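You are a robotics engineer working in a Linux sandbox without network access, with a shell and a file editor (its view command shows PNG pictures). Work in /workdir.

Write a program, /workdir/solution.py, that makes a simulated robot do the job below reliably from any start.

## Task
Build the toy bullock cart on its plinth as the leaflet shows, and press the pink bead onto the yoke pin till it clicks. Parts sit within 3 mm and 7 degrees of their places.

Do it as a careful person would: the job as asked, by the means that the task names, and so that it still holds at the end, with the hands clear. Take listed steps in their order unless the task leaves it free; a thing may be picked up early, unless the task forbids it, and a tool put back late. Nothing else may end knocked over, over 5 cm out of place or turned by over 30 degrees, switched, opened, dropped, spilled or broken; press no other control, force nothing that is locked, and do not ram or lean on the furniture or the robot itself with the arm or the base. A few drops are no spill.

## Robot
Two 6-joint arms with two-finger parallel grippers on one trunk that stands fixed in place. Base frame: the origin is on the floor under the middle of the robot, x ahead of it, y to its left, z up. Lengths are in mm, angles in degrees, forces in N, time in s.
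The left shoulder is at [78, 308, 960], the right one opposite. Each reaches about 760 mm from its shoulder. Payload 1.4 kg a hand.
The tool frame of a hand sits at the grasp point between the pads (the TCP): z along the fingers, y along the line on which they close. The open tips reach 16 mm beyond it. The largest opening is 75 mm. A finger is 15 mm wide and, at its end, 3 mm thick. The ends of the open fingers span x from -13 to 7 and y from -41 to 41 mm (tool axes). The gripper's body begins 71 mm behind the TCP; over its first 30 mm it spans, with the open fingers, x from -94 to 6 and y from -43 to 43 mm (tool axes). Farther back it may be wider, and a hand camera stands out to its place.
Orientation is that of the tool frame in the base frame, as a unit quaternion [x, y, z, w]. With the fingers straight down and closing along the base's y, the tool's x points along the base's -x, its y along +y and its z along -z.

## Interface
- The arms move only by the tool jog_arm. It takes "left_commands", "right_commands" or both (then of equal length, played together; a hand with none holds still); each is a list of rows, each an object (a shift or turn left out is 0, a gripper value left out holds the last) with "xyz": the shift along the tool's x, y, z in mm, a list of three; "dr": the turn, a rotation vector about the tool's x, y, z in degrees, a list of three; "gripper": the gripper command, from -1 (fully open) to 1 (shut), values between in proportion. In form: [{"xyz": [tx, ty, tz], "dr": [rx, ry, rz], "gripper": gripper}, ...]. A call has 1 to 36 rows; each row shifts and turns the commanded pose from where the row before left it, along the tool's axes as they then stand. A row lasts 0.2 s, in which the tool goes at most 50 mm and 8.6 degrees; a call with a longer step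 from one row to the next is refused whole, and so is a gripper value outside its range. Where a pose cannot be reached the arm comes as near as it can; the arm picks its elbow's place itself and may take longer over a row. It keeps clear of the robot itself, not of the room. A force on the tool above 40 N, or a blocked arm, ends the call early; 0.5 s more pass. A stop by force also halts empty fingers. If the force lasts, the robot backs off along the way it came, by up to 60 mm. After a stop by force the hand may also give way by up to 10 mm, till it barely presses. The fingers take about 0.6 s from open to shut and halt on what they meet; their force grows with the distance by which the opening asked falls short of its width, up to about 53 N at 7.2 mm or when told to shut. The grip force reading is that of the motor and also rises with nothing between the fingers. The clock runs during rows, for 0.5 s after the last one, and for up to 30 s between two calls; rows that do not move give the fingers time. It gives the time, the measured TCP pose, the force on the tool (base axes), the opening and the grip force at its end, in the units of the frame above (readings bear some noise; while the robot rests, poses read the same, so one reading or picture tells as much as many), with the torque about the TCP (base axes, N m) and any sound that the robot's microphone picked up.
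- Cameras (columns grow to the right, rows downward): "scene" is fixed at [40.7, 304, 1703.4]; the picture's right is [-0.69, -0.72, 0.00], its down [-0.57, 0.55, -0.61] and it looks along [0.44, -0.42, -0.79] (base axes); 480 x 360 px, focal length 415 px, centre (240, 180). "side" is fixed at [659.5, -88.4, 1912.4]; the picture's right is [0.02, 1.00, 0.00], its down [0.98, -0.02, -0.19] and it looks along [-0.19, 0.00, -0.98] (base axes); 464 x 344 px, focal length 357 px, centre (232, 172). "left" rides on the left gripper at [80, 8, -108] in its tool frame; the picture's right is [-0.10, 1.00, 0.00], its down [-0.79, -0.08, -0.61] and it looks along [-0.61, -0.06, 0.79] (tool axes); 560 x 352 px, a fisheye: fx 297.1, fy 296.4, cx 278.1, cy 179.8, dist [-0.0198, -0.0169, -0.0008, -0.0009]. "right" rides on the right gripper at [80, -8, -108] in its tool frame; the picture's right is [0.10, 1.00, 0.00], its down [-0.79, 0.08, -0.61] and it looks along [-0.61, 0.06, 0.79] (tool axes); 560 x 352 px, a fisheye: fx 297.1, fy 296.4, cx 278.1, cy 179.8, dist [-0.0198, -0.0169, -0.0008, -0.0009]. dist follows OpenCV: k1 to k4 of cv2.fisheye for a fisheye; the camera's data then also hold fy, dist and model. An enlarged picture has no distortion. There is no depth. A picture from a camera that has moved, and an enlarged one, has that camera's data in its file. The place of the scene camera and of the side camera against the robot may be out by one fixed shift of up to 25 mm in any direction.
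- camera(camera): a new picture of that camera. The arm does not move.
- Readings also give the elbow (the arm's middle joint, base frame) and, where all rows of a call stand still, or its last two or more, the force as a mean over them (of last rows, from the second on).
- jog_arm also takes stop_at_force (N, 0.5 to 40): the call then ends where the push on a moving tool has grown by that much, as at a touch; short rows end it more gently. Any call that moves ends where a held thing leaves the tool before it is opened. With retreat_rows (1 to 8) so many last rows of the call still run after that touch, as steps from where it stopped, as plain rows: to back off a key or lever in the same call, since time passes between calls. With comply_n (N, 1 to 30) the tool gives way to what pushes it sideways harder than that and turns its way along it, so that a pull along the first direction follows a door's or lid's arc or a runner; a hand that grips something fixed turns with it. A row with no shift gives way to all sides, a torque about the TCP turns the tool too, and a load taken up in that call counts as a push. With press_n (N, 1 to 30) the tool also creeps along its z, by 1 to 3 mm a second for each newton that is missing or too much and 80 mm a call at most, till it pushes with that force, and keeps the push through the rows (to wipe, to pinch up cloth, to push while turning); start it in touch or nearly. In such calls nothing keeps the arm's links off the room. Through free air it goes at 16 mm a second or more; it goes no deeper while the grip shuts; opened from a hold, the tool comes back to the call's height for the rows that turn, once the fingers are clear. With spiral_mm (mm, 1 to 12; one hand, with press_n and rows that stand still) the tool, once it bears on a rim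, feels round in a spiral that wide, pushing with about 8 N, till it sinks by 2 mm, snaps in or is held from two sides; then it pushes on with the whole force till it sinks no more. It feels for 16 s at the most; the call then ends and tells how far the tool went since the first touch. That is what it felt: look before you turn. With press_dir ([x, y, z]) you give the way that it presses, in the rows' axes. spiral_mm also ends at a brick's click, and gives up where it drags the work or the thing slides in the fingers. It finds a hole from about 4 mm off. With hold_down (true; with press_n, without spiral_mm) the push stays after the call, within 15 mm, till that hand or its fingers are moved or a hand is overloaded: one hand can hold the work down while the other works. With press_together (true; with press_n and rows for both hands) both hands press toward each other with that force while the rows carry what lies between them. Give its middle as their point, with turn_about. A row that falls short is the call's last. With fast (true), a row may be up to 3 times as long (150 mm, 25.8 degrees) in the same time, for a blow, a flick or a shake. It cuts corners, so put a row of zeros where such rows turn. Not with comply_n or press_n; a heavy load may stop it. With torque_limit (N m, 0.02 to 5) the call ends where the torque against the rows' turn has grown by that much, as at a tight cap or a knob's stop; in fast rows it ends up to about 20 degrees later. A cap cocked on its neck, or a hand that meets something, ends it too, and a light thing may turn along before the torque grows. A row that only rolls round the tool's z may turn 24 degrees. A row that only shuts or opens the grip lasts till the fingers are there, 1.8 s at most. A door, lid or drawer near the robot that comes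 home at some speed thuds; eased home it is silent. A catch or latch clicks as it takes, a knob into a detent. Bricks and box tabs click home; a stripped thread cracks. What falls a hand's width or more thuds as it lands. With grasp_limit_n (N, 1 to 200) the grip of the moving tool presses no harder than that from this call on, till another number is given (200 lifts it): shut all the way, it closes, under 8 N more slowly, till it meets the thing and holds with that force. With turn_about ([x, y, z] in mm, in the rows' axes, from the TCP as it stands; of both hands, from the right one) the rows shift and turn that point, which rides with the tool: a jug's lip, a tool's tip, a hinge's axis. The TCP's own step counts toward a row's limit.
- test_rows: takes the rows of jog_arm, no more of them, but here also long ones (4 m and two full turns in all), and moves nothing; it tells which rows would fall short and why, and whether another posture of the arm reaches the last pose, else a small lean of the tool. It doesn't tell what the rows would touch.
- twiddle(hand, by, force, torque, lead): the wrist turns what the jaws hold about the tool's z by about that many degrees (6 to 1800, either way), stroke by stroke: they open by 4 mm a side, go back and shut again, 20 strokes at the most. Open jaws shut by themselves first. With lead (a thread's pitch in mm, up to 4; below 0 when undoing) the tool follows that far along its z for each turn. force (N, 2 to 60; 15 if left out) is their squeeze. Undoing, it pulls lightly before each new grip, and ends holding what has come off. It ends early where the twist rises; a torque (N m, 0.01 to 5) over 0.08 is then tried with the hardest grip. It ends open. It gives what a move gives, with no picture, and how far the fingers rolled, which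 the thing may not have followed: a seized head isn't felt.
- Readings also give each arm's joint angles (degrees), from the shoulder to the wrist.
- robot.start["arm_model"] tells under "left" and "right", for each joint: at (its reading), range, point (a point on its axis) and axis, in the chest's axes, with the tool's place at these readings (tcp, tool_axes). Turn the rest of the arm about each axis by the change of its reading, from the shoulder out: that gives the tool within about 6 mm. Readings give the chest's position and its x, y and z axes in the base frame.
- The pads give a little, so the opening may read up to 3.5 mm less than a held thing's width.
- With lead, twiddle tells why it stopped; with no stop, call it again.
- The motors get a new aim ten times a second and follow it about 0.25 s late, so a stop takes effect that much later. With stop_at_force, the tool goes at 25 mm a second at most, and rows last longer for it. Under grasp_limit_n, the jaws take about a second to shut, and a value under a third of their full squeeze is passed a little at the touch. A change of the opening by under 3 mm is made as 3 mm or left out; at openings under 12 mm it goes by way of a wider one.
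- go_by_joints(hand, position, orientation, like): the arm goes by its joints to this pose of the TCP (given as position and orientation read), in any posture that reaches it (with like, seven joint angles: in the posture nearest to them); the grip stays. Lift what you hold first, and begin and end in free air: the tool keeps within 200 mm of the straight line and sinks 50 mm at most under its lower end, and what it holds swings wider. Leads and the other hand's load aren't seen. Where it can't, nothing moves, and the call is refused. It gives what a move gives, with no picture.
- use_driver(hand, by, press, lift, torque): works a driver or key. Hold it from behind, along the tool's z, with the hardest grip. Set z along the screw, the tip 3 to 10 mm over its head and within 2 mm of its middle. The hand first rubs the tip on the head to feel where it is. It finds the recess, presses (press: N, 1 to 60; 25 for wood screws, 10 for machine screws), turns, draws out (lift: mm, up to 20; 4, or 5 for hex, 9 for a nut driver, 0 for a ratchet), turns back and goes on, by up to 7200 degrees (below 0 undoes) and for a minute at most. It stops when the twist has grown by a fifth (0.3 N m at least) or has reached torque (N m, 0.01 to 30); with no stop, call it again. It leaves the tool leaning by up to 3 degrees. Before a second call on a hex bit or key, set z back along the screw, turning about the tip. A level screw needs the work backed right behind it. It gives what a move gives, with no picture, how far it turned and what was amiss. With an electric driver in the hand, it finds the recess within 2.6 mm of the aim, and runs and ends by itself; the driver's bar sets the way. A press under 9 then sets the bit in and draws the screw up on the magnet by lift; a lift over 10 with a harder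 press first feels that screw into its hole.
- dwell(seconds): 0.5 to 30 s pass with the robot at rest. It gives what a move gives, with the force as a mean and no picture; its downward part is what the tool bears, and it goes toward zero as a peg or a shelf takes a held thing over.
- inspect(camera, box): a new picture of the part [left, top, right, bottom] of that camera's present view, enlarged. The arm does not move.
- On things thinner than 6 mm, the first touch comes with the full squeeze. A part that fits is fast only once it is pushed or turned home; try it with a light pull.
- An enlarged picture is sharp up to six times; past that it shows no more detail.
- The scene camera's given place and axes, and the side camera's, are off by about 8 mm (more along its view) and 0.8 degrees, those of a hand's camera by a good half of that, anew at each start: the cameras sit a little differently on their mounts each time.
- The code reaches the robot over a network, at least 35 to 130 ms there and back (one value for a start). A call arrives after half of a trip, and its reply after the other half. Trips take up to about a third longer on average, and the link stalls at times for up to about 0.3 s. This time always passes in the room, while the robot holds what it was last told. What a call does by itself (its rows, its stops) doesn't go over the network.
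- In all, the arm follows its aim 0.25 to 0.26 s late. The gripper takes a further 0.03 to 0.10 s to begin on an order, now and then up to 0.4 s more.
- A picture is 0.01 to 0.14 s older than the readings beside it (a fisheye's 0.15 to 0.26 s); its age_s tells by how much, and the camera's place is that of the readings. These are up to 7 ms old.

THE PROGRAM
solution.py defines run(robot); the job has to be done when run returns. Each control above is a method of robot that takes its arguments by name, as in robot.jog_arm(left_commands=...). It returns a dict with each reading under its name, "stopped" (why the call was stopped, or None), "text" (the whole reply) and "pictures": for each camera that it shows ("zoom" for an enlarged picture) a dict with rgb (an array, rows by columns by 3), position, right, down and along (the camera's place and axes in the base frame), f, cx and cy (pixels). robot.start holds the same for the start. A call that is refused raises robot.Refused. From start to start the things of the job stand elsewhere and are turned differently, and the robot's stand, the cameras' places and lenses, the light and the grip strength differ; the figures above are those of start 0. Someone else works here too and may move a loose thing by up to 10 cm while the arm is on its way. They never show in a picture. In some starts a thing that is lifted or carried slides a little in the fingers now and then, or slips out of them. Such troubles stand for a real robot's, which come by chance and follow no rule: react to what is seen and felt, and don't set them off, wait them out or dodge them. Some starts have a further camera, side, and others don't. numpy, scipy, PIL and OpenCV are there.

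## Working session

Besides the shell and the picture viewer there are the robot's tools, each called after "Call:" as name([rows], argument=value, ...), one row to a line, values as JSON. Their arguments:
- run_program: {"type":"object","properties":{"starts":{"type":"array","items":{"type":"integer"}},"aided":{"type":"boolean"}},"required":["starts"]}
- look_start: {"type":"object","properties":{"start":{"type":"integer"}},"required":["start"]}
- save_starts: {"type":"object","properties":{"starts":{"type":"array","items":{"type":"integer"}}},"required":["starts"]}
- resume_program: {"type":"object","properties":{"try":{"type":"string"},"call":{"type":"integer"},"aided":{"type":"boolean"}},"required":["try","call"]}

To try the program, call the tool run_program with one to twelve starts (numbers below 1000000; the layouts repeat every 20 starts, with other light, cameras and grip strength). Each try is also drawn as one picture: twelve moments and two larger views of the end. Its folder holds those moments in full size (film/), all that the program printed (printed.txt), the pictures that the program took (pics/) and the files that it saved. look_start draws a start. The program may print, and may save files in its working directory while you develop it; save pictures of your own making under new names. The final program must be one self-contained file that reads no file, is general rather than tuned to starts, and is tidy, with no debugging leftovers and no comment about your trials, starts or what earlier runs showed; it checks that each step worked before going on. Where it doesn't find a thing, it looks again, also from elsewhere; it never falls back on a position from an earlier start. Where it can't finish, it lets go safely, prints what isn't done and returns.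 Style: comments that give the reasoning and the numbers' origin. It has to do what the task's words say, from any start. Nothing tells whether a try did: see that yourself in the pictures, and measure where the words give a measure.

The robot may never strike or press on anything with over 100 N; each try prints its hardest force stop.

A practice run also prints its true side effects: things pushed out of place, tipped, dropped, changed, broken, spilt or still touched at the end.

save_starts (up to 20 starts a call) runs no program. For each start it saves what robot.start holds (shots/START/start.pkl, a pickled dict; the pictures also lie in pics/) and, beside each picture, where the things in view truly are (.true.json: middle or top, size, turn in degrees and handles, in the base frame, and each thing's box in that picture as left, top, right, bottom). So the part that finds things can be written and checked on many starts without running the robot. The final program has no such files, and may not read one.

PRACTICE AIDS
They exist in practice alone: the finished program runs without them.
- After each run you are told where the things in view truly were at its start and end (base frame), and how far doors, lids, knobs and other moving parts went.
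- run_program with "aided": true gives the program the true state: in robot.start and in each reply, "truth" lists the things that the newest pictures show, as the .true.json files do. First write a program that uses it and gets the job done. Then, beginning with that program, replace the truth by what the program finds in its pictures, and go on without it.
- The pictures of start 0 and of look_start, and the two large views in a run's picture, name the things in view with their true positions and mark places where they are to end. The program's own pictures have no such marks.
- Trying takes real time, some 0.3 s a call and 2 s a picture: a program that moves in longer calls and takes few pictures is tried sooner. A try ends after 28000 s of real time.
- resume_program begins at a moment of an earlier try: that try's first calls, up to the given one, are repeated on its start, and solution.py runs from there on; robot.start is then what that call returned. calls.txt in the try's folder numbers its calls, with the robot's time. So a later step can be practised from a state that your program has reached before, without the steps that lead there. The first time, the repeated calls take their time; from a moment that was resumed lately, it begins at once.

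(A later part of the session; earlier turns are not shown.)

```bash
cd /workdir && wc -l src/* && cat src/i_job.py
```

```text
   305 src/a_geometry.py
   202 src/b_parts.py
   352 src/c_sight.py
   108 src/d_search.py
   254 src/e_world.py
   373 src/f_arm.py
   342 src/g_plan.py
   286 src/h_move.py
   686 src/i_job.py
  2908 total


# ---------------------------------------------------------------- picking and fitting

PRESSING = 12       # how much an upright tool matters for a push fit: leaning by 20 degrees it gives 22 N, by 40 only 12 N


def near_fingers(hand, part):
    """Points that a picture of the part at the fingertips has to hold."""
    points, tips = carry(part.pose(), part.shape.extremes), carry(hand.pose(), 10 * Z)
    return np.vstack([points[np.linalg.norm(points - tips, axis=1) < 110], around(tips, 45)])


class Fitting:
    """One go at fitting a held part, while the camera of its hand and that of the other hand watch from two sides."""

    def __init__(self, fitter, hand, station, copy):
        self.fitter, self.hand, self.station, self.copy = fitter, hand, station, copy
        self.part, self.watcher, self.sights, self.pressed = hand.held, None, [], False

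    def tool(self, gap):
        """The tool's pose with the part's tips that far before the mouths."""
        station = self.station
        return shift((station.depth + gap) * station.way_out()) @ station.pose() @ self.copy @ inverse(self.part.local)

    def tips(self):
        return carry(self.part.local @ inverse(self.copy), self.station.tips)

    def course(self, station, height, aside=0):
        """The points of the tool to steer by, where they are with the part that high in a station, and the way out."""
        points = (self.station.lane or self.station).tips
        return (carry(self.part.local @ inverse(self.copy), points), carry(station.pose(), points + height * Z) + aside,
                station.way_out())

    def height(self):
        return self.station.miss(self.part)[:, 2].max()

    def gap(self):
        return self.station.miss(self.part)[:, 2].min() - self.station.depth

    def inside(self):
        """Whether the part is in so far that it would stay. It is then never pulled out again: if it is tilted,
        it locks in its hole and takes the cart along."""
        miss = self.station.miss(self.part)
        return self.pressed or (-8 < self.height() < 0.58 * self.station.depth
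                                and np.linalg.norm(miss[:, :2], axis=1).max() < 4 + self.station.play)

    def doubt(self):
        """The covariance of the tips against their base, along the station's axes."""
        axes, tips = self.station.pose()[:3, :3], carry(self.hand.pose(), self.tips())
        return np.mean([axes.T @ self.part.doubt(self.station.base, tip) @ axes for tip in tips], 0)

    def doubt_across(self):
        return np.sqrt(np.linalg.eigvalsh(self.doubt()[:2, :2])[-1])

    def scene(self):
        """What the pictures have to hold: the part, and enough of the base to tell where the mouths are."""
        middle, base = self.station.mouths().mean(0), self.station.base
        points = carry(base.pose(), base.shape.points[::5])
        return np.vstack([points[np.linalg.norm(points - middle, axis=1) < 100], around(middle, 45), near_fingers(self.hand, self.part)])

    def watch(self, *cameras):
        """Looks through these cameras, or through both."""
        seen, base = {}, self.station.base
        for camera in cameras or [self.hand.camera] + [self.watcher] * (self.watcher is not None):
            before = self.station.miss(self.part)  # DEV
            for thing, support in self.fitter.look(camera, self.scene(), self.part, base).support.items():
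                seen[thing] = max(support, seen.get(thing, 0))
            log('   miss', self.station.miss(self.part).round(2).tolist(), 'was', before.round(1).tolist(), (rotvec(self.station.misfit(self.part)) / DEG).round(1), 'sd', np.sqrt(np.diag(self.doubt())).round(2))
        for thing in base, self.part:
            if not cameras and seen.get(thing, 1) < World.FAIR - 0.05:
                thing.checked = thing is self.hand.held
                raise Trouble(f'the {thing.name} is not where it should be')

    def post_watcher(self):
        """Brings the other camera to where it will tell most about the tips, once they are just before the mouths."""
        fitter, world, hand, station = self.fitter, self.fitter.world, self.hand, self.station
        things, real, home = [self.part, station.base, *hand.fingers], world.remember(), self.tool(-station.depth)

        def judge(camera):
            world.foresee(camera.preview(points), things)
            return 14 * self.doubt_across() + 4 * np.sqrt(self.doubt()[2, 2])

        postures = [joints for joints in hand.joints_for(np.array([self.tool(6), home, home @ shift(-BACK_OFF * Z)]))
                    if np.all(np.isfinite(joints))] + [hand.joints]
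        hand.stand(postures[0], hand.width)
        hand.wander(10)
        points = self.scene()
        world.foresee(hand.camera.preview(points), things)
        ranked = fitter.rank_views([fitter.other(hand)], station.mouths().mean(0) + 5 * station.way_out(), (240, 310, 390, 480), 32,
                                   judge, self.sights, postures)
        world.restore(real)
        camera = fitter.take_view(ranked, self.sights)
        log('   views', len(ranked), [(round(r[0], 1), r[3].round(2).tolist()) for r in ranked[:3]], 'took', camera and self.sights[-1].round(2))
        if camera is not None:
            self.watcher = camera
            self.watch(camera)

    def approach(self):
        """After a long way the hand may be 20 mm off, so it first stops where the part and the fingertips have that room."""
        fitter, hand, gaps = self.fitter, self.hand, np.array([25, 37, 50, 65])
        postures = hand.joints_for(np.array([self.tool(gap) for gap in gaps]))
        centres, radii = fitter.balls(hand, np.nan_to_num(postures), hand.width)
        rooms = Room(fitter.world, self.part).gaps(centres[:, radii < 6], radii[radii < 6], 20)
        rooms += np.minimum(body_gaps(centres, radii) - 10, 0)
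        log('   rooms', rooms.round(1), hand.strain(postures).round(1))
        fitter.travel(hand, postures[np.argmin(np.minimum(hand.strain(postures), 99) + gaps / 8 - rooms)])
        self.part.loosen(1, 0.3)
        self.watch(self.hand.camera)
        self.post_watcher()

    def line_up(self, aside):
        """Brings the tips before the mouths, till a look finds no more than a small correction to be made."""
        hand, station = self.hand, self.station
        for count in range(7):
            if Room(self.fitter.world, self.part).crowding(self.tool(-station.depth)[None], [hand.width], station.lift(), 7)[0] == np.inf:
                raise Trouble(f'there is no room for the hand as the {self.part.name} sits in it')
            if self.gap() > 17 or station.tilt(self.part) > (2.2 + 0.7 * count) * DEG:
                # With all joints at work it may stray by 4 mm.
                hand.slide(*[self.tool(self.gap() - 5)] * int(self.gap() > 30), self.tool(13), pace=0.3)
                hand.trim(*self.course(station, station.depth, aside), 7, 1.5)
            else:
                moved = hand.trim(*self.course(station, station.depth, aside), 5, 0.6 if station.lane is None else 1.2)
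                if moved < 2.5 + 1.5 * count:
                    return
                if moved == np.inf:
                    self.back_out()
            self.watch()
            if self.doubt_across() > 0.65 and len(self.sights) < 2:
                self.post_watcher()
        raise Trouble(f'the {self.part.name} can not be lined up')

    def back_out(self):
        hand, way, gap = self.hand, self.station.way_out(), self.gap()
        if gap < -3:
            hand.withdraw((9 - gap) * way, 0.2)
        else:       # by one joint, so that the others keep their aim
            hand.go([hand.led_on(self.tips(), way, max(7 - gap, 4))], 0.2, free=False)
        self.fitter.shaken(hand)

    def wiggle(self, force, sideways):
        """Pushes the part in lightly, with a growing push all round and a twist to and fro."""
        axes, angles = self.station.pose()[:3, :3], np.arange(18) * 60 * DEG
        sizes = np.linspace(0.45, 1, len(angles)) * sideways
        sizes[[0, -1]] = 0
        pushes = np.c_[sizes * np.cos(angles), sizes * np.sin(angles), np.full(len(angles), -force)]
        twists = np.outer(100 * sizes * np.sin(0.75 * angles) * (not self.part.kind.round), Z)
        self.hand.bear(self.tips().mean(0), np.c_[pushes @ axes.T, twists @ axes.T])
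        log('   wiggled', self.station.miss(self.part).round(2).tolist())

    def enter(self):
        """Gets the tips into the mouths. After two misses the pictures are taken to be a little off, and it aims aside."""
        hand, station = self.hand, self.station
        for misses, offset in enumerate([(0, 0), (0, 0), (0, 1), (0, -1), (1, 0), (-1, 0)]):
            aside = 1.2 * station.pose()[:3, :2] @ np.linalg.eigh(self.doubt()[:2, :2])[1] @ offset
            self.line_up(aside)
            hand.stab(*self.course(station, station.depth, aside), min(station.depth + 2, 11))
            log('   stabbed', station.miss(self.part).round(2).tolist(), 'lag', ((hand.aim - hand.joints) / DEG).round(1))
            if self.height() > station.depth - 0.55 * min(station.depth, 11):       # held up on the rim: it feels about
                self.wiggle(1.2, 2.6 if self.part.name == 'bullock' else 1.7)
            self.fitter.shaken(hand, pushed=True)
            if self.gap() < -2:
                self.watch()
                if station.engages(self.part) or self.inside():
                    return
            self.back_out()
            self.watch()
            if misses % 2 == 0:
                self.post_watcher()
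        raise Trouble(f'the {self.part.name} does not go in')

    def seat(self):
        """Takes a part that has begun to go in home, or so near that its weight does the rest."""
        hand, station = self.hand, self.station
        falls = station.way_out()[2]
        for count, force in enumerate((0, 0, 2, 3.5)[int(falls > 0.5) + int(self.height() < 3.5):]):
            if station.miss(self.part)[:, 2].mean() < 1.5 + falls * (0.8 + 0.5 * count) + 2 * self.part.must_click:
                break
            if force:       # the arm gives by about 4 mm a newton
                self.wiggle(force + min(self.height(), 8) / 4, 0.7 + force / 2)
            else:
                hand.slide(*[self.tool(self.gap() + 3)] * count, self.tool(-station.depth - 2), pace=GENTLY, free=False)
                log('   slid', station.miss(self.part).round(2).tolist(), 'lag', ((hand.aim - hand.joints) / DEG).round(1))
            self.fitter.shaken(hand, pushed=True)
            self.watch()

    def follow_lane(self):
        """Takes a wheel home along its lane, by 17 mm at a time and setting it straight before each push.
        At the end it aims beyond its place, and farther with each try."""
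        hand, part, lane = self.hand, self.part, self.station.lane

        def tool(height):
            return lane.base.pose() @ lane.local_for(part, height) @ inverse(part.local)

        for count in range(7):
            height = self.height()
            if height < 1.1 + 0.15 * count:
                break
            log('   lane', lane.miss(part).round(1).tolist(), 'tilt %.1f' % (lane.tilt(part) / DEG))
            if lane.tilt(part) > 1.5 * DEG:
                hand.slide(tool(height), pace=0.3, free=False)
            hand.trim(*self.course(lane, min(self.height(), lane.depth + 2))[:2], tolerance=1.4)
            log('   lane', lane.miss(part).round(1).tolist(), 'tilt %.1f' % (lane.tilt(part) / DEG))
            hand.slide(tool(max(height - 17, -1.5 - count / 2)), pace=GENTLY, free=False)
            log('   slid', self.station.miss(self.part).round(2).tolist(), 'lane', lane.miss(self.part).round(1).tolist(), 'lag', ((hand.aim - hand.joints) / DEG).round(1))
            self.fitter.shaken(hand, pushed=True)
            self.watch()

    def press_home(self):
        """Presses ever harder, within the 6 to 30 N that push fits need, till there is a click. The robot ends the call
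        where the wrist gives by 20 degrees; a push that leans a little toward the tool's own direction puts that off."""
        hand, self.pressed = self.hand, True
        way = unit(0.35 * hand.pose()[:3, 2] - self.station.way_out())
        try:
            for force in (11, 14, 17, 20, 24, 29, 34):
                if self.part.must_click:
                    hand.bear(self.tips()[0], [np.r_[force * way, 0, 0, 0]])
                    log('   pressed', force, self.station.miss(self.part).round(2).tolist(), self.part.must_click)
            hand.relax()
        except Trouble:
            if hand.held is None:
                raise
        self.fitter.shaken(hand)
        if self.part.must_click:
            raise Trouble(f'the {self.part.name} does not click')

    def let_go(self):
        station, part, height = self.station, self.part, max(self.height(), 0)
        self.fitter.release(self.hand, station.base)
        self.fitter.shaken(self.hand)
        fall = height * station.way_out()[2] / 2
        station.assume(part, height - fall, 1 + fall)
        self.watch()
        part.checked = station.engages(part) if part.must_click else station.holds(part)
        if not part.checked:
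            raise Trouble(f'the {part.name} does not sit right')

    def run(self, begun=False):
        """Fits the part, or only takes it home if it has begun to go in. From the side the wrist is too soft
        to press; a part that has to click is then left on its pin, to be taken anew from above."""
        log('fit', self.part.name, 'at', self.station.pose()[:3, 3].round(), 'z', self.tool(0)[:3, 2].round(2), 'q', (self.hand.joints_for(self.tool(0)) / DEG).round())
        if not begun:
            self.approach()
        try:
            if not begun:
                self.enter()
            elif not self.part.must_click:
                self.post_watcher()
            if self.part.must_click and (begun or angle_between(self.hand.pose()[:3, 2], -Z) < 25 * DEG):
                self.press_home()
            elif self.station.lane is not None:
                self.follow_lane()
            else:
                self.seat()
            if not self.inside():
                raise Trouble(f'the {self.part.name} does not go home')
        except Trouble:
            if self.hand.held is not None and self.inside():
                self.let_go()
            elif self.hand.held is not None:
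                self.hand.withdraw(max(20 - self.gap(), 10) * self.station.way_out(), 0.2)
                self.fitter.shaken(self.hand)
            raise
        self.let_go()


class Fitter(Robot):
    """Takes parts from where they lie to where they are wanted."""

    def __init__(self, robot):
        super().__init__(robot)
        self.fitted = {}        # station: part
< truncated lines 284-422 >
...ges(part)]
                hand, route = self.grasp(part, begun or goals)
                if begun and (part.must_click or begun[0].engages(part)):
                    Fitting(self, hand, begun[0], begun[0].copy_for(part)).run(begun=True)
                    return begun[0]
                hand.slide(shift(35 * Z) @ hand.pose(), pace=0.3, free=False)
                if route.pivot is not None and not part.kind.round:
                    self.see_roll(hand, route.pivot)
                    if goals is not None and route.goals is not goals:      # only now can the rest of the way be planned
                        continue
            station, copy = route.put(hand)
            if station.depth:
                Fitting(self, hand, station, copy).run()
            else:
                self.put_down(hand, station, copy)
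            if goals is None or (station in goals and not part.must_click):
                return station
        raise Trouble(f'the {part.name} got no nearer to its place')


# ---------------------------------------------------------------- the job

def leaflet_steps(world):
    """The parts in the leaflet's order, each with its places."""
    plinth, bed, sides = world.plinth, world.bed, (1, -1)

    def pair(x):
        return [(x, 0, 0), (-x, 0, 0)]

    def on_deck(xs, ys):
        return [Station(bed, shift(x, y, DECK), 9) for x in xs for y in ys]

    def on_axle(side):
        """A wheel hangs so low that its rim would catch the plinth's side. So from there on it is held high,
        which rocks the bed by half of what its pegs allow. Askew by over 3 degrees it locks, so it is steered
        by two points of its axis."""
        local = along(side * Y, (0, side * (BOLSTER + HUB + 0.5), AXLE_Z))
        lane = Station(plinth, on_posts @ turn(X, side * 3 * DEG) @ local, 28, [-HUB * Z, 28 * Z])
        return Station(bed, local, 40, [-HUB * Z], 0.8, lane)

    stakes, on_posts = np.multiply(STAKE_Y, sides), shift(BED_X, 0, POST_TOP)
    return [('bullock', [Station(plinth, shift(POCKET_X, side * POCKET_Y, POCKET_FLOOR), SLAB - POCKET_FLOOR, pair(34), 0.7)
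                         for side in sides]),
            ('bed', [Station(plinth, on_posts, 8.7, pair(PEG_X))]),
            ('wheel', [on_axle(side) for side in sides]),
            ('linchpin', [Station(bed, shift(0, side * PIN_Y, AXLE_Z + 4.87), 11) for side in sides]),
            ('driver', on_deck([RIDER_X], [0])),
            ('churn', on_deck([-RIDER_X], [0])),
            ('yellow stake', on_deck([0], stakes)),
            ('red stake', on_deck([STAKE_X, -STAKE_X], stakes)),
            ('rail', [Station(bed, shift(0, y, DECK + STAKE_TOP), 12.2, pair(STAKE_X)) for y in stakes]),
            ('yoke', [Station(bed, shift(YOKE_X, 0, POLE_TOP) @ turn(Z, 90 * DEG), 16.6, pair(20))]),
            ('bead', [Station(bed, shift(YOKE_X, 0, 15), 10, [(0, 0, 0)])])]


class Job(Fitter):
    PATIENCE = 7        # tries at one step
    # While the second of each pair is in its place, the first can't have left its own.
    HELD_BY = {'bed': 'wheel', 'wheel': 'linchpin', 'yellow stake': 'rail', 'red stake': 'rail', 'yoke': 'bead'}

    def __init__(self, robot):
        super().__init__(robot)
        self.steps, self.plinth_ready, self.failures = leaflet_steps(self.world), False, collections.Counter()
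        for name, stations in self.steps:
            for part in self.world.named(name):
                part.seats = [(station.base, station.local) for station in stations]

    def loose_parts(self):
        return [part for part in self.world.parts if part not in self.world.racked]

    def survey(self):
        world = self.world
        self.search([world.left_tray, world.right_tray, world.plinth] + self.loose_parts())
        for thing in [world.left_tray, world.right_tray] + self.loose_parts() + [world.plinth]:
            self.locate(thing)

    def plinth_places(self):
        """The plinth's own pose, and others near the table's edge in which it is clear of the trays. Each has a cost:
        for the move, for tight room, and for loose parts that would have to be cleared away."""
        world, yaws = self.world, turn(Z, np.arange(-180, 180, 5) * DEG)
        x, y, k = (grid.ravel() for grid in np.meshgrid((0, 12, 25, 45), np.arange(-180, 240, 5), np.arange(len(yaws))))
        edge = world.table.shape.points[:, 0].min() + abs(yaws[k, 0, :2]) @ PLINTH_HALF
        poses = world.table.pose() @ shift(np.c_[edge + x, y, 0 * x]) @ yaws[k]
        rims = np.vstack([carry(thing.pose(), thing.shape.points[::3]) for thing in (world.left_tray, world.right_tray)])
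        gaps = outside_cart(carry(inverse(poses), rims[abs(rims[:, 2] - TABLE_TOP - 8) < 4])).min(1)
        costs = 3 + 12 * np.exp(-gaps / 6)
        order = np.argsort(costs + x / 15)
        order = order[gaps[order] > 4]
        order = order[np.unique((k // 3 + 100 * (y // 30))[order], return_index=True)[1]]      # the best of each neighbourhood
        poses, costs = np.vstack([world.plinth.pose()[None], poses[order]]), np.r_[0, costs[order]]
        for part in self.loose_parts():
            costs += 3 * (outside_cart(carry(inverse(poses) @ part.pose(), part.shape.extremes)).min(1) < 14)
        return poses, costs

    def choose_plinth_place(self):
        """The plinth is loose, and mostly stands where the arms reach it only at full stretch. This imagines the whole
        job done at each of its places, and returns the one where that is easiest; None if that is where it stands."""
        world, hands = self.world, self.hands
        places, costs = self.plinth_places()
        world.plinth_stops, real = places[1::len(places) // 40 + 1], world.remember()
        work = [(world.plinth, Station(None, world.plinth.pose()))] + [
            pair for name, stations in self.steps for pair in zip(world.named(name), stations)]
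        picks = [Route(world, hands, part, [], 14).table(Station(None, part.pose(), 12), True).min(-1) for part, _ in work]
        bead, pin = work[-1]
        work, picks = work + [(bead, Station(pin.base, pin.local, upright=PRESSING))], picks + [np.zeros(picks[-1].shape)]
        world.scenery = [world.plinth]
        for (part, station), pick in zip(work, picks):
            route = Route(world, hands, part, [], 5)
            tools, copies = (station.pose() @ route.grasps.tools).reshape(-1, 4, 4), route.grasps.tools.shape[1]
            tools, grasps = tools[tools[:, 2, 2] < 0.1], np.flatnonzero(tools[:, 2, 2] < 0.1) // copies
            crowding = route.room.crowding(tools, route.opening(route.grasps.widths[grasps], station), station.lift())
            moves, best = places @ inverse(world.plinth.pose()), np.full(len(places), 25.0)
            for hand, own in zip(hands, pick):
                # A loose part can be put down and taken anew in any other way.
                anew = np.inf if part in world.racked else Route.REGRASP + (3 if np.isfinite(own).any() else 12)
                totals = crowding + route.grasps.costs[grasps] / 2 + np.minimum(own[grasps], anew)
                order = np.argsort(totals)[:np.sum(totals < 25)]
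                order = order[np.unique(np.round(3 * tools[order, :3, 1:3]), axis=0, return_index=True)[1]]     # one for each direction
                best = np.minimum(best, (totals[order] + awkwardness(hand, moves[:, None] @ tools[order], (
                    moves[:, :3, :3] @ station.lift())[:, None], station.upright)).min(1, initial=np.inf))
            best[0] *= part is not world.plinth
            costs += best + best ** 2 / 20      # one hard step is worse than several that are a little awkward
            if part is not world.plinth:
                part.parent, part.local = station.base, station.local
                world.scenery.append(part)
        world.restore(real)
        log('plinth to', places[costs.argmin()][:3, 3].round(), (rotvec(places[costs.argmin()]) / DEG).round(), 'cost %.0f stay %.0f of %d' % (costs.min(), costs[0], len(costs)))
        return places[costs.argmin()] if costs.argmin() else None

    def place_plinth(self):
        world = self.world
        self.survey()
        place = self.choose_plinth_place()
        world.plinth_place = world.plinth.pose() if place is None else place
        for part in self.loose_parts():
            if outside_cart(carry(inverse(world.plinth_place) @ part.pose(), part.shape.extremes)).min() < 14:
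                self.bring(part, None)
        if place is not None:
            self.bring(world.plinth, [Station(None, place)])
        self.plinth_ready = True

    def add_part(self, name, stations):
        free = [station for station in stations if station not in self.fitted]
        parts = [part for part in self.world.named(name) if part not in self.fitted.values()]
        # What is in hand or half fitted comes first; of racked parts the nearest, which frees the way to the others.
        # After repeated failures another one has its turn.
        parts.sort(key=lambda part: (part.parent not in self.hands + [free[0].base], len(part.grips) // 3, part.middle()[0]))
        part = parts[0]
        self.locate(free[0].base)
        self.locate(part)
        there = [station for station in free if part.parent not in self.hands and station.holds(part)]
        station = there[0] if there else self.bring(part, free)
        part.hand_over(station.base)
        self.fitted[station] = part

    def audit(self):
        """Looks the cart over from near by. A part that two views fail to show in its place, and none does, counts as
        loose again. Returns whether there is no such part."""
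        world, unsure, misses, sights = self.world, dict(self.fitted), collections.Counter(), []
        self.locate(world.plinth)
        while unsure and len(sights) < 5:
            parts = list(unsure.values())
            points = np.vstack([around(part.middle(), min(part.shape.reach, 60) + 20) for part in parts])
            camera = self.view(parts, points, (250, 320), 42, sights)
            if camera is None:
                break
            self.shaken(camera.hand)
            for station, part in unsure.items():
                station.assume(part, 0.5, 1.5)
            support = self.look(camera, points, world.plinth, *parts).support
            if support.get(world.plinth, 1) < World.FAIR:
                world.plinth.checked = False
                self.locate(world.plinth)
                continue
            for station, part in list(unsure.items()):
                if support.get(part, 0) > part.good - 0.1 and station.holds(part):
                    del unsure[station]
                elif part in support:
                    log('   unsure', part.name, round(support[part], 2), station.miss(part).round(1).tolist(), round(station.tilt(part) / DEG))
                    misses[part] += 1
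        self.unseen.clear()
        firm = {part.name for station, part in self.fitted.items() if station not in unsure}
        amiss = {station: part for station, part in unsure.items() if misses[part] > 1 and self.HELD_BY.get(part.name) not in firm}
        for station, part in amiss.items():
            log('TROUBLE', 'audit', part.name)
            part.checked = False
            part.jolt(4)
            del self.fitted[station]
        return not amiss

    def free_hands(self, let_go):
        """Gets both hands into free air; a held part is put down if so wanted."""
        for hand in self.hands:
            if hand.held is not None:
                hand.withdraw(15 * Z)
                hand.held.jolt(1)
            elif Room(self.world).arm_gaps(hand, hand.joints[None], [hand.width])[0] < 8:
                hand.grip(np.clip(hand.width + 9, 13, OPEN))
                hand.withdraw(-BACK_OFF * hand.pose()[:3, 2])
        for hand in self.hands:
            if hand.held is not None and let_go:
                self.bring(hand.held, None)

    def next_step(self):
        if not self.plinth_ready:
            return 'plinth', self.place_plinth
        for name, stations in self.steps:
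            if not all(station in self.fitted for station in stations):
                return name, lambda: self.add_part(name, stations)
        return 'check', self.audit

    def build(self):
        """Does the first step that isn't done, till the finished cart has passed its check. After a failure the cart
        is checked, too, and every second time the part is taken anew."""
        failed = False
        while True:
            name, step = self.next_step()
            try:
                if failed:
                    failed = False
                    self.world.doubt_all()
                    self.free_hands(self.failures[name] % 2 == 0)
                    if self.fitted and not self.audit():
                        continue
                checkpoint(self)
                passed = step()
                if passed:
                    return
                if name == 'check':
                    raise Trouble('not all parts are seen in their places')
                self.failures[name] = max(0, self.failures[name] - 2)
                for station, part in self.fitted.items():
                    if not station.holds(part) or self.unseen[part] > 2:
                        raise Trouble(f'the {part.name} seems to have left its place')
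            except (Trouble, ValueError) as trouble:        # the latter from a picture with next to nothing in it
                log('TROUBLE', trouble if isinstance(trouble, Trouble) else __import__('traceback').format_exc())
                self.failures[name], failed = self.failures[name] + 1, True
                if self.failures[name] >= self.PATIENCE:
                    raise Trouble(trouble)

    def undone(self):
        return [name for name, stations in self.steps for station in stations if station not in self.fitted]

    def stand_clear(self):
        """Puts down what is held and takes both hands away. Where that fails, a hand lets go just above what lies under it."""
        for last_resort in (False, False, True):
            try:
                for hand in self.hands:
                    if last_resort and hand.held is not None:
                        points = carry(hand.held.pose(), hand.held.shape.extremes)
                        hand.withdraw((3 - (points[:, 2] - self.world.ground(points)).min()) * Z, GENTLY)
                        self.release(hand, None)
                self.free_hands(True)
                for hand in self.hands:
                    self.park(hand)
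                return
            except (Trouble, ValueError):
                continue


def run(robot):
    job = Job(robot)
    try:
        job.build()
        print('The cart is built, and the bead has clicked.')
    except Trouble as trouble:
        print(f'Gave up, because {trouble}. Not done: {", ".join(job.undone()) or "the last check"}.')
    job.stand_clear()


def log(*words):
    print(*words)


def checkpoint(job):
    pass
```

```bash
cd /workdir && sed -n 280,425p src/i_job.py
```

```text
        self.world.plinth.jolt(0.6)
        for station, part in self.fitted.items():
            station.assume(part, np.clip(station.misfit(part)[2, 3], 0, 3) if part.name == 'wheel' else 0, 0.5)
        if self.world.bed in self.fitted.values():
            self.world.bed.loosen(np.array([3.5 if pushed else 1, 0, 0]), 0, about=np.zeros(3))

    def choose_grasp(self, part, goals):
        """The route, hand, width and grasp. Where room is tight, the fingers open less, or take the part to a better
        place first."""
        loose, options = part.parent is None, []
        rest = Station(None, part.pose(), 0 if loose else 12, upright=PRESSING if part.must_click and not loose else 1)
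        for spare, makeshift, drawback in ((14, False, 0), (8, False, 1.5), (9, True, 3.5))[:2 + (len(part.kind.makeshifts) > 0)]:
            if all(cost > 2 + drawback for cost, _ in options):
                route = Route(self.world, self.hands, part, None if makeshift else goals, spare, makeshift)
                choice = route.pick(rest)
                options += [(choice[0] + drawback, (route, *choice[1:]))] if choice else []
        if not options:
            part.checked = False
            raise Trouble(f'there is no way to take the {part.name} to its place')
        log('   tightness', [round(option[0], 1) for option in options])
        return min(options, key=lambda option: option[0])[1]

    def reach_for(self, part, goals):
        """Chooses a grasp that leads to one of the goals, and brings the open hand before it."""
        for _ in range(4):
            self.locate(part)
            route, hand, width, grasp = self.choose_grasp(part, goals)
            tool = part.pose() @ grasp
            log('pick', part.name, hand.name, 'cost %.1f' % route.cost, 'direct' if route.next in route.goals else 'via', 'w %.1f' % width, 'at', tool[:3, 3].round(), 'z', tool[:3, 2].round(2), 'grasp', grasp[:3, 3].round(), 'q', (hand.joints_for(tool) / DEG).round())
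            # The fingers open wider than planned where that leaves them more room.
            openings = np.minimum(route.opening(width) + np.arange(0, 13, 4), OPEN)
            costs = Room(self.world).crowding(np.tile(tool, (4, 1, 1)), openings, np.zeros(3), 5) - 0.02 * openings
            log('   opening', openings[costs.argmin()] - route.opening(width), costs.round(2))
            self.travel(hand, hand.joints_for(tool @ shift(-BACK_OFF * Z)), openings[costs.argmin()])
            part.jolt(0.5)
            if self.spot(hand.camera, part, np.vstack([near_fingers(hand, part), around(tool[:3, 3], 50)])):
                copies = part.kind.copies[part.kind.alike] @ grasp
                changes = inverse(tool) @ part.pose() @ copies
                best = np.argmax(np.trace(changes, axis1=1, axis2=2))
                if np.linalg.norm(changes[best, :3, 3]) < 16 and np.linalg.norm(rotvec(changes[best])) < 12 * DEG:
                    return hand, route, width, copies[best]
            elif part.parent is not None:
                part.parent.checked = False
        raise Trouble(f'the {part.name} does not stay where it is seen')

    def grasp(self, part, goals):
        """Grasps a part in a way that leads to one of its goals. Returns the hand and the route."""
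        hand, route, width, grasp = self.reach_for(part, goals)
        part.grips.append((hand, grasp))

        def tool(gap=0):
            return part.pose() @ grasp @ shift(-gap * Z)

        def miss():
            return (inverse(hand.pose()) @ tool())[:3, 3]

        part.checked = False
        aside = int(np.linalg.norm(miss()[:2]) > 3)
        hand.slide(*[tool(0.8 * BACK_OFF)] * aside, tool(11), tool(2), pace=[0.5] * (1 + aside) + [GENTLY])
        for count in range(4):
            part.jolt(0.3)
            seen = self.look(hand.camera, near_fingers(hand, part), part).support.get(part, 0)
            if seen < World.FAIR - 0.05 or np.linalg.norm(miss()) > 17:        # to follow it then would only drag it on
                raise Trouble(f'the {part.name} is not between the fingers')
            moved = hand.trim(np.zeros((1, 3)), tool()[None, :3, 3])
            if np.linalg.norm(miss()) < 3.5 + 0.3 * count:
                if moved < 6 or moved == np.inf or count >= 2:
                    break
            elif count < 3:     # a fingertip stands on something: it is lifted, lined up and set down anew
                tips, way = np.array([12 * Z]), -hand.pose()[:3, 2]
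                hand.go([hand.led_on(tips, way, 6)], 0.2, free=False)
                hand.trim(tips, carry(tool(3), tips), way, 6, 1)
                hand.stab(tips, carry(tool(3), tips), way, 3)
        else:
            raise Trouble(f'the fingers do not get round the {part.name}')
        aside = miss()[1]
        log('  grasp error', miss().round(1), (rotvec(inverse(hand.pose()) @ tool()) / DEG).round(1))
        hand.grip(0)
        log('  width', hand.width)
        if not (max(width - 4.5, 0.5) if route.pivot is None else 3) < hand.width < width + 2.5:         # the pads give by up to 3.5 mm
            raise Trouble(f'the fingers closed to {hand.width:.0f} mm on the {part.name}, not to {width:.0f} mm')
        part.hand_over(hand)
        part.local, part.checked, hand.held = shift(-aside * Y) @ part.local, True, part
        part.loosen(3, np.array([0.8, 1, 0.8]))
        return hand, route

    def see_roll(self, hand, pivot):
        """A bar or a base that is pinched aslant may stay so, or roll till its faces lie on the pads."""
        world, part = self.world, hand.held
        period, sliding = (np.pi, 2.5) if part.name == 'bullock' else (np.pi / 2, 0.7)
        tilt = (np.arctan2(part.local[1, 2], part.local[1, 1]) + (period - np.pi) / 2) % period - period / 2
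        picture, before, tries = hand.camera.zoom(near_fingers(hand, part)), world.remember(), []
        for roll in np.linspace(0, tilt, int(abs(tilt) / (8 * DEG)) + 2):
            part.local = shift(pivot) @ turn(part.local[:3, 0], roll) @ shift(-pivot) @ part.local
            part.loosen(3, sliding)
            tries.append((self.read(picture, part).support.get(part, 0), world.remember()))
            log('   roll', round(roll / DEG), 'of', round(tilt / DEG), round(tries[-1][0], 2), 'left', round(np.arctan2(part.local[1, 2], part.local[1, 1]) / DEG, 1))
            world.restore(before)
        world.restore(max(tries, key=lambda one: one[0])[1])

    def put_down(self, hand, station, copy):
        part = hand.held

        def tool(gap):
            return shift(gap * Z) @ station.pose() @ copy @ inverse(part.local)

        log('put', part.name, 'at', station.pose()[:3, 3].round(), 'up', station.pose()[:3, 2].round(2), 'z', tool(0)[:3, 2].round(2))
        self.travel(hand, hand.joints_for(tool(25)))
        self.look(hand.camera, around(part.middle(), min(part.shape.reach + 80, 150)), part)
        hand.slide(tool(7), tool(-2), pace=(0.3, GENTLY), free=False)
        self.release(hand, None)
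        part.put(None, self.world.settle(part.shape, station.pose() @ copy), 0.1, 0.1)
        part.jolt(1.5)
        self.spot(hand.camera, part, around(part.middle(), min(part.shape.reach + 40, 150)))

    def release(self, hand, base):
        """Opens the fingers as far as there is room for, and draws them back."""
        part, hand.held = hand.held, None
        part.hand_over(base)
        openings = np.clip(hand.width + np.array([20, 14, 9]), 13, OPEN)
        gaps = Room(self.world, part).arm_gaps(hand, np.tile(hand.joints, (3, 1)), openings)
        hand.grip(openings[np.argmax(np.minimum(gaps, 2.5))])
        hand.withdraw(-BACK_OFF * hand.pose()[:3, 2])

    def bring(self, part, goals):
        """Takes a part to one of the goals, if need be by way of other places, and returns that goal.
        With no goals, any place that is out of the way will do."""
        for _ in range(6):
            if part.parent in self.hands:
                hand, route = part.parent, Route(self.world, self.hands, part, goals, 14)
            else:
                begun = [goal for goal in goals or [] if goal.depth and part in self.world.scenery and goal.engages(part)]
                hand, route = self.grasp(part, begun or goals)
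                if begun and (part.must_click or begun[0].engages(part)):
                    Fitting(self, hand, begun[0], begun[0].copy_for(part)).run(begun=True)
                    return begun[0]
                hand.slide(shift(35 * Z) @ hand.pose(), pace=0.3, free=False)
                if route.pivot is not None and not part.kind.round:
                    self.see_roll(hand, route.pivot)
                    if goals is not None and route.goals is not goals:      # only now can the rest of the way be planned
                        continue
            station, copy = route.put(hand)
            if station.depth:
                Fitting(self, hand, station, copy).run()
            else:
                self.put_down(hand, station, copy)
```

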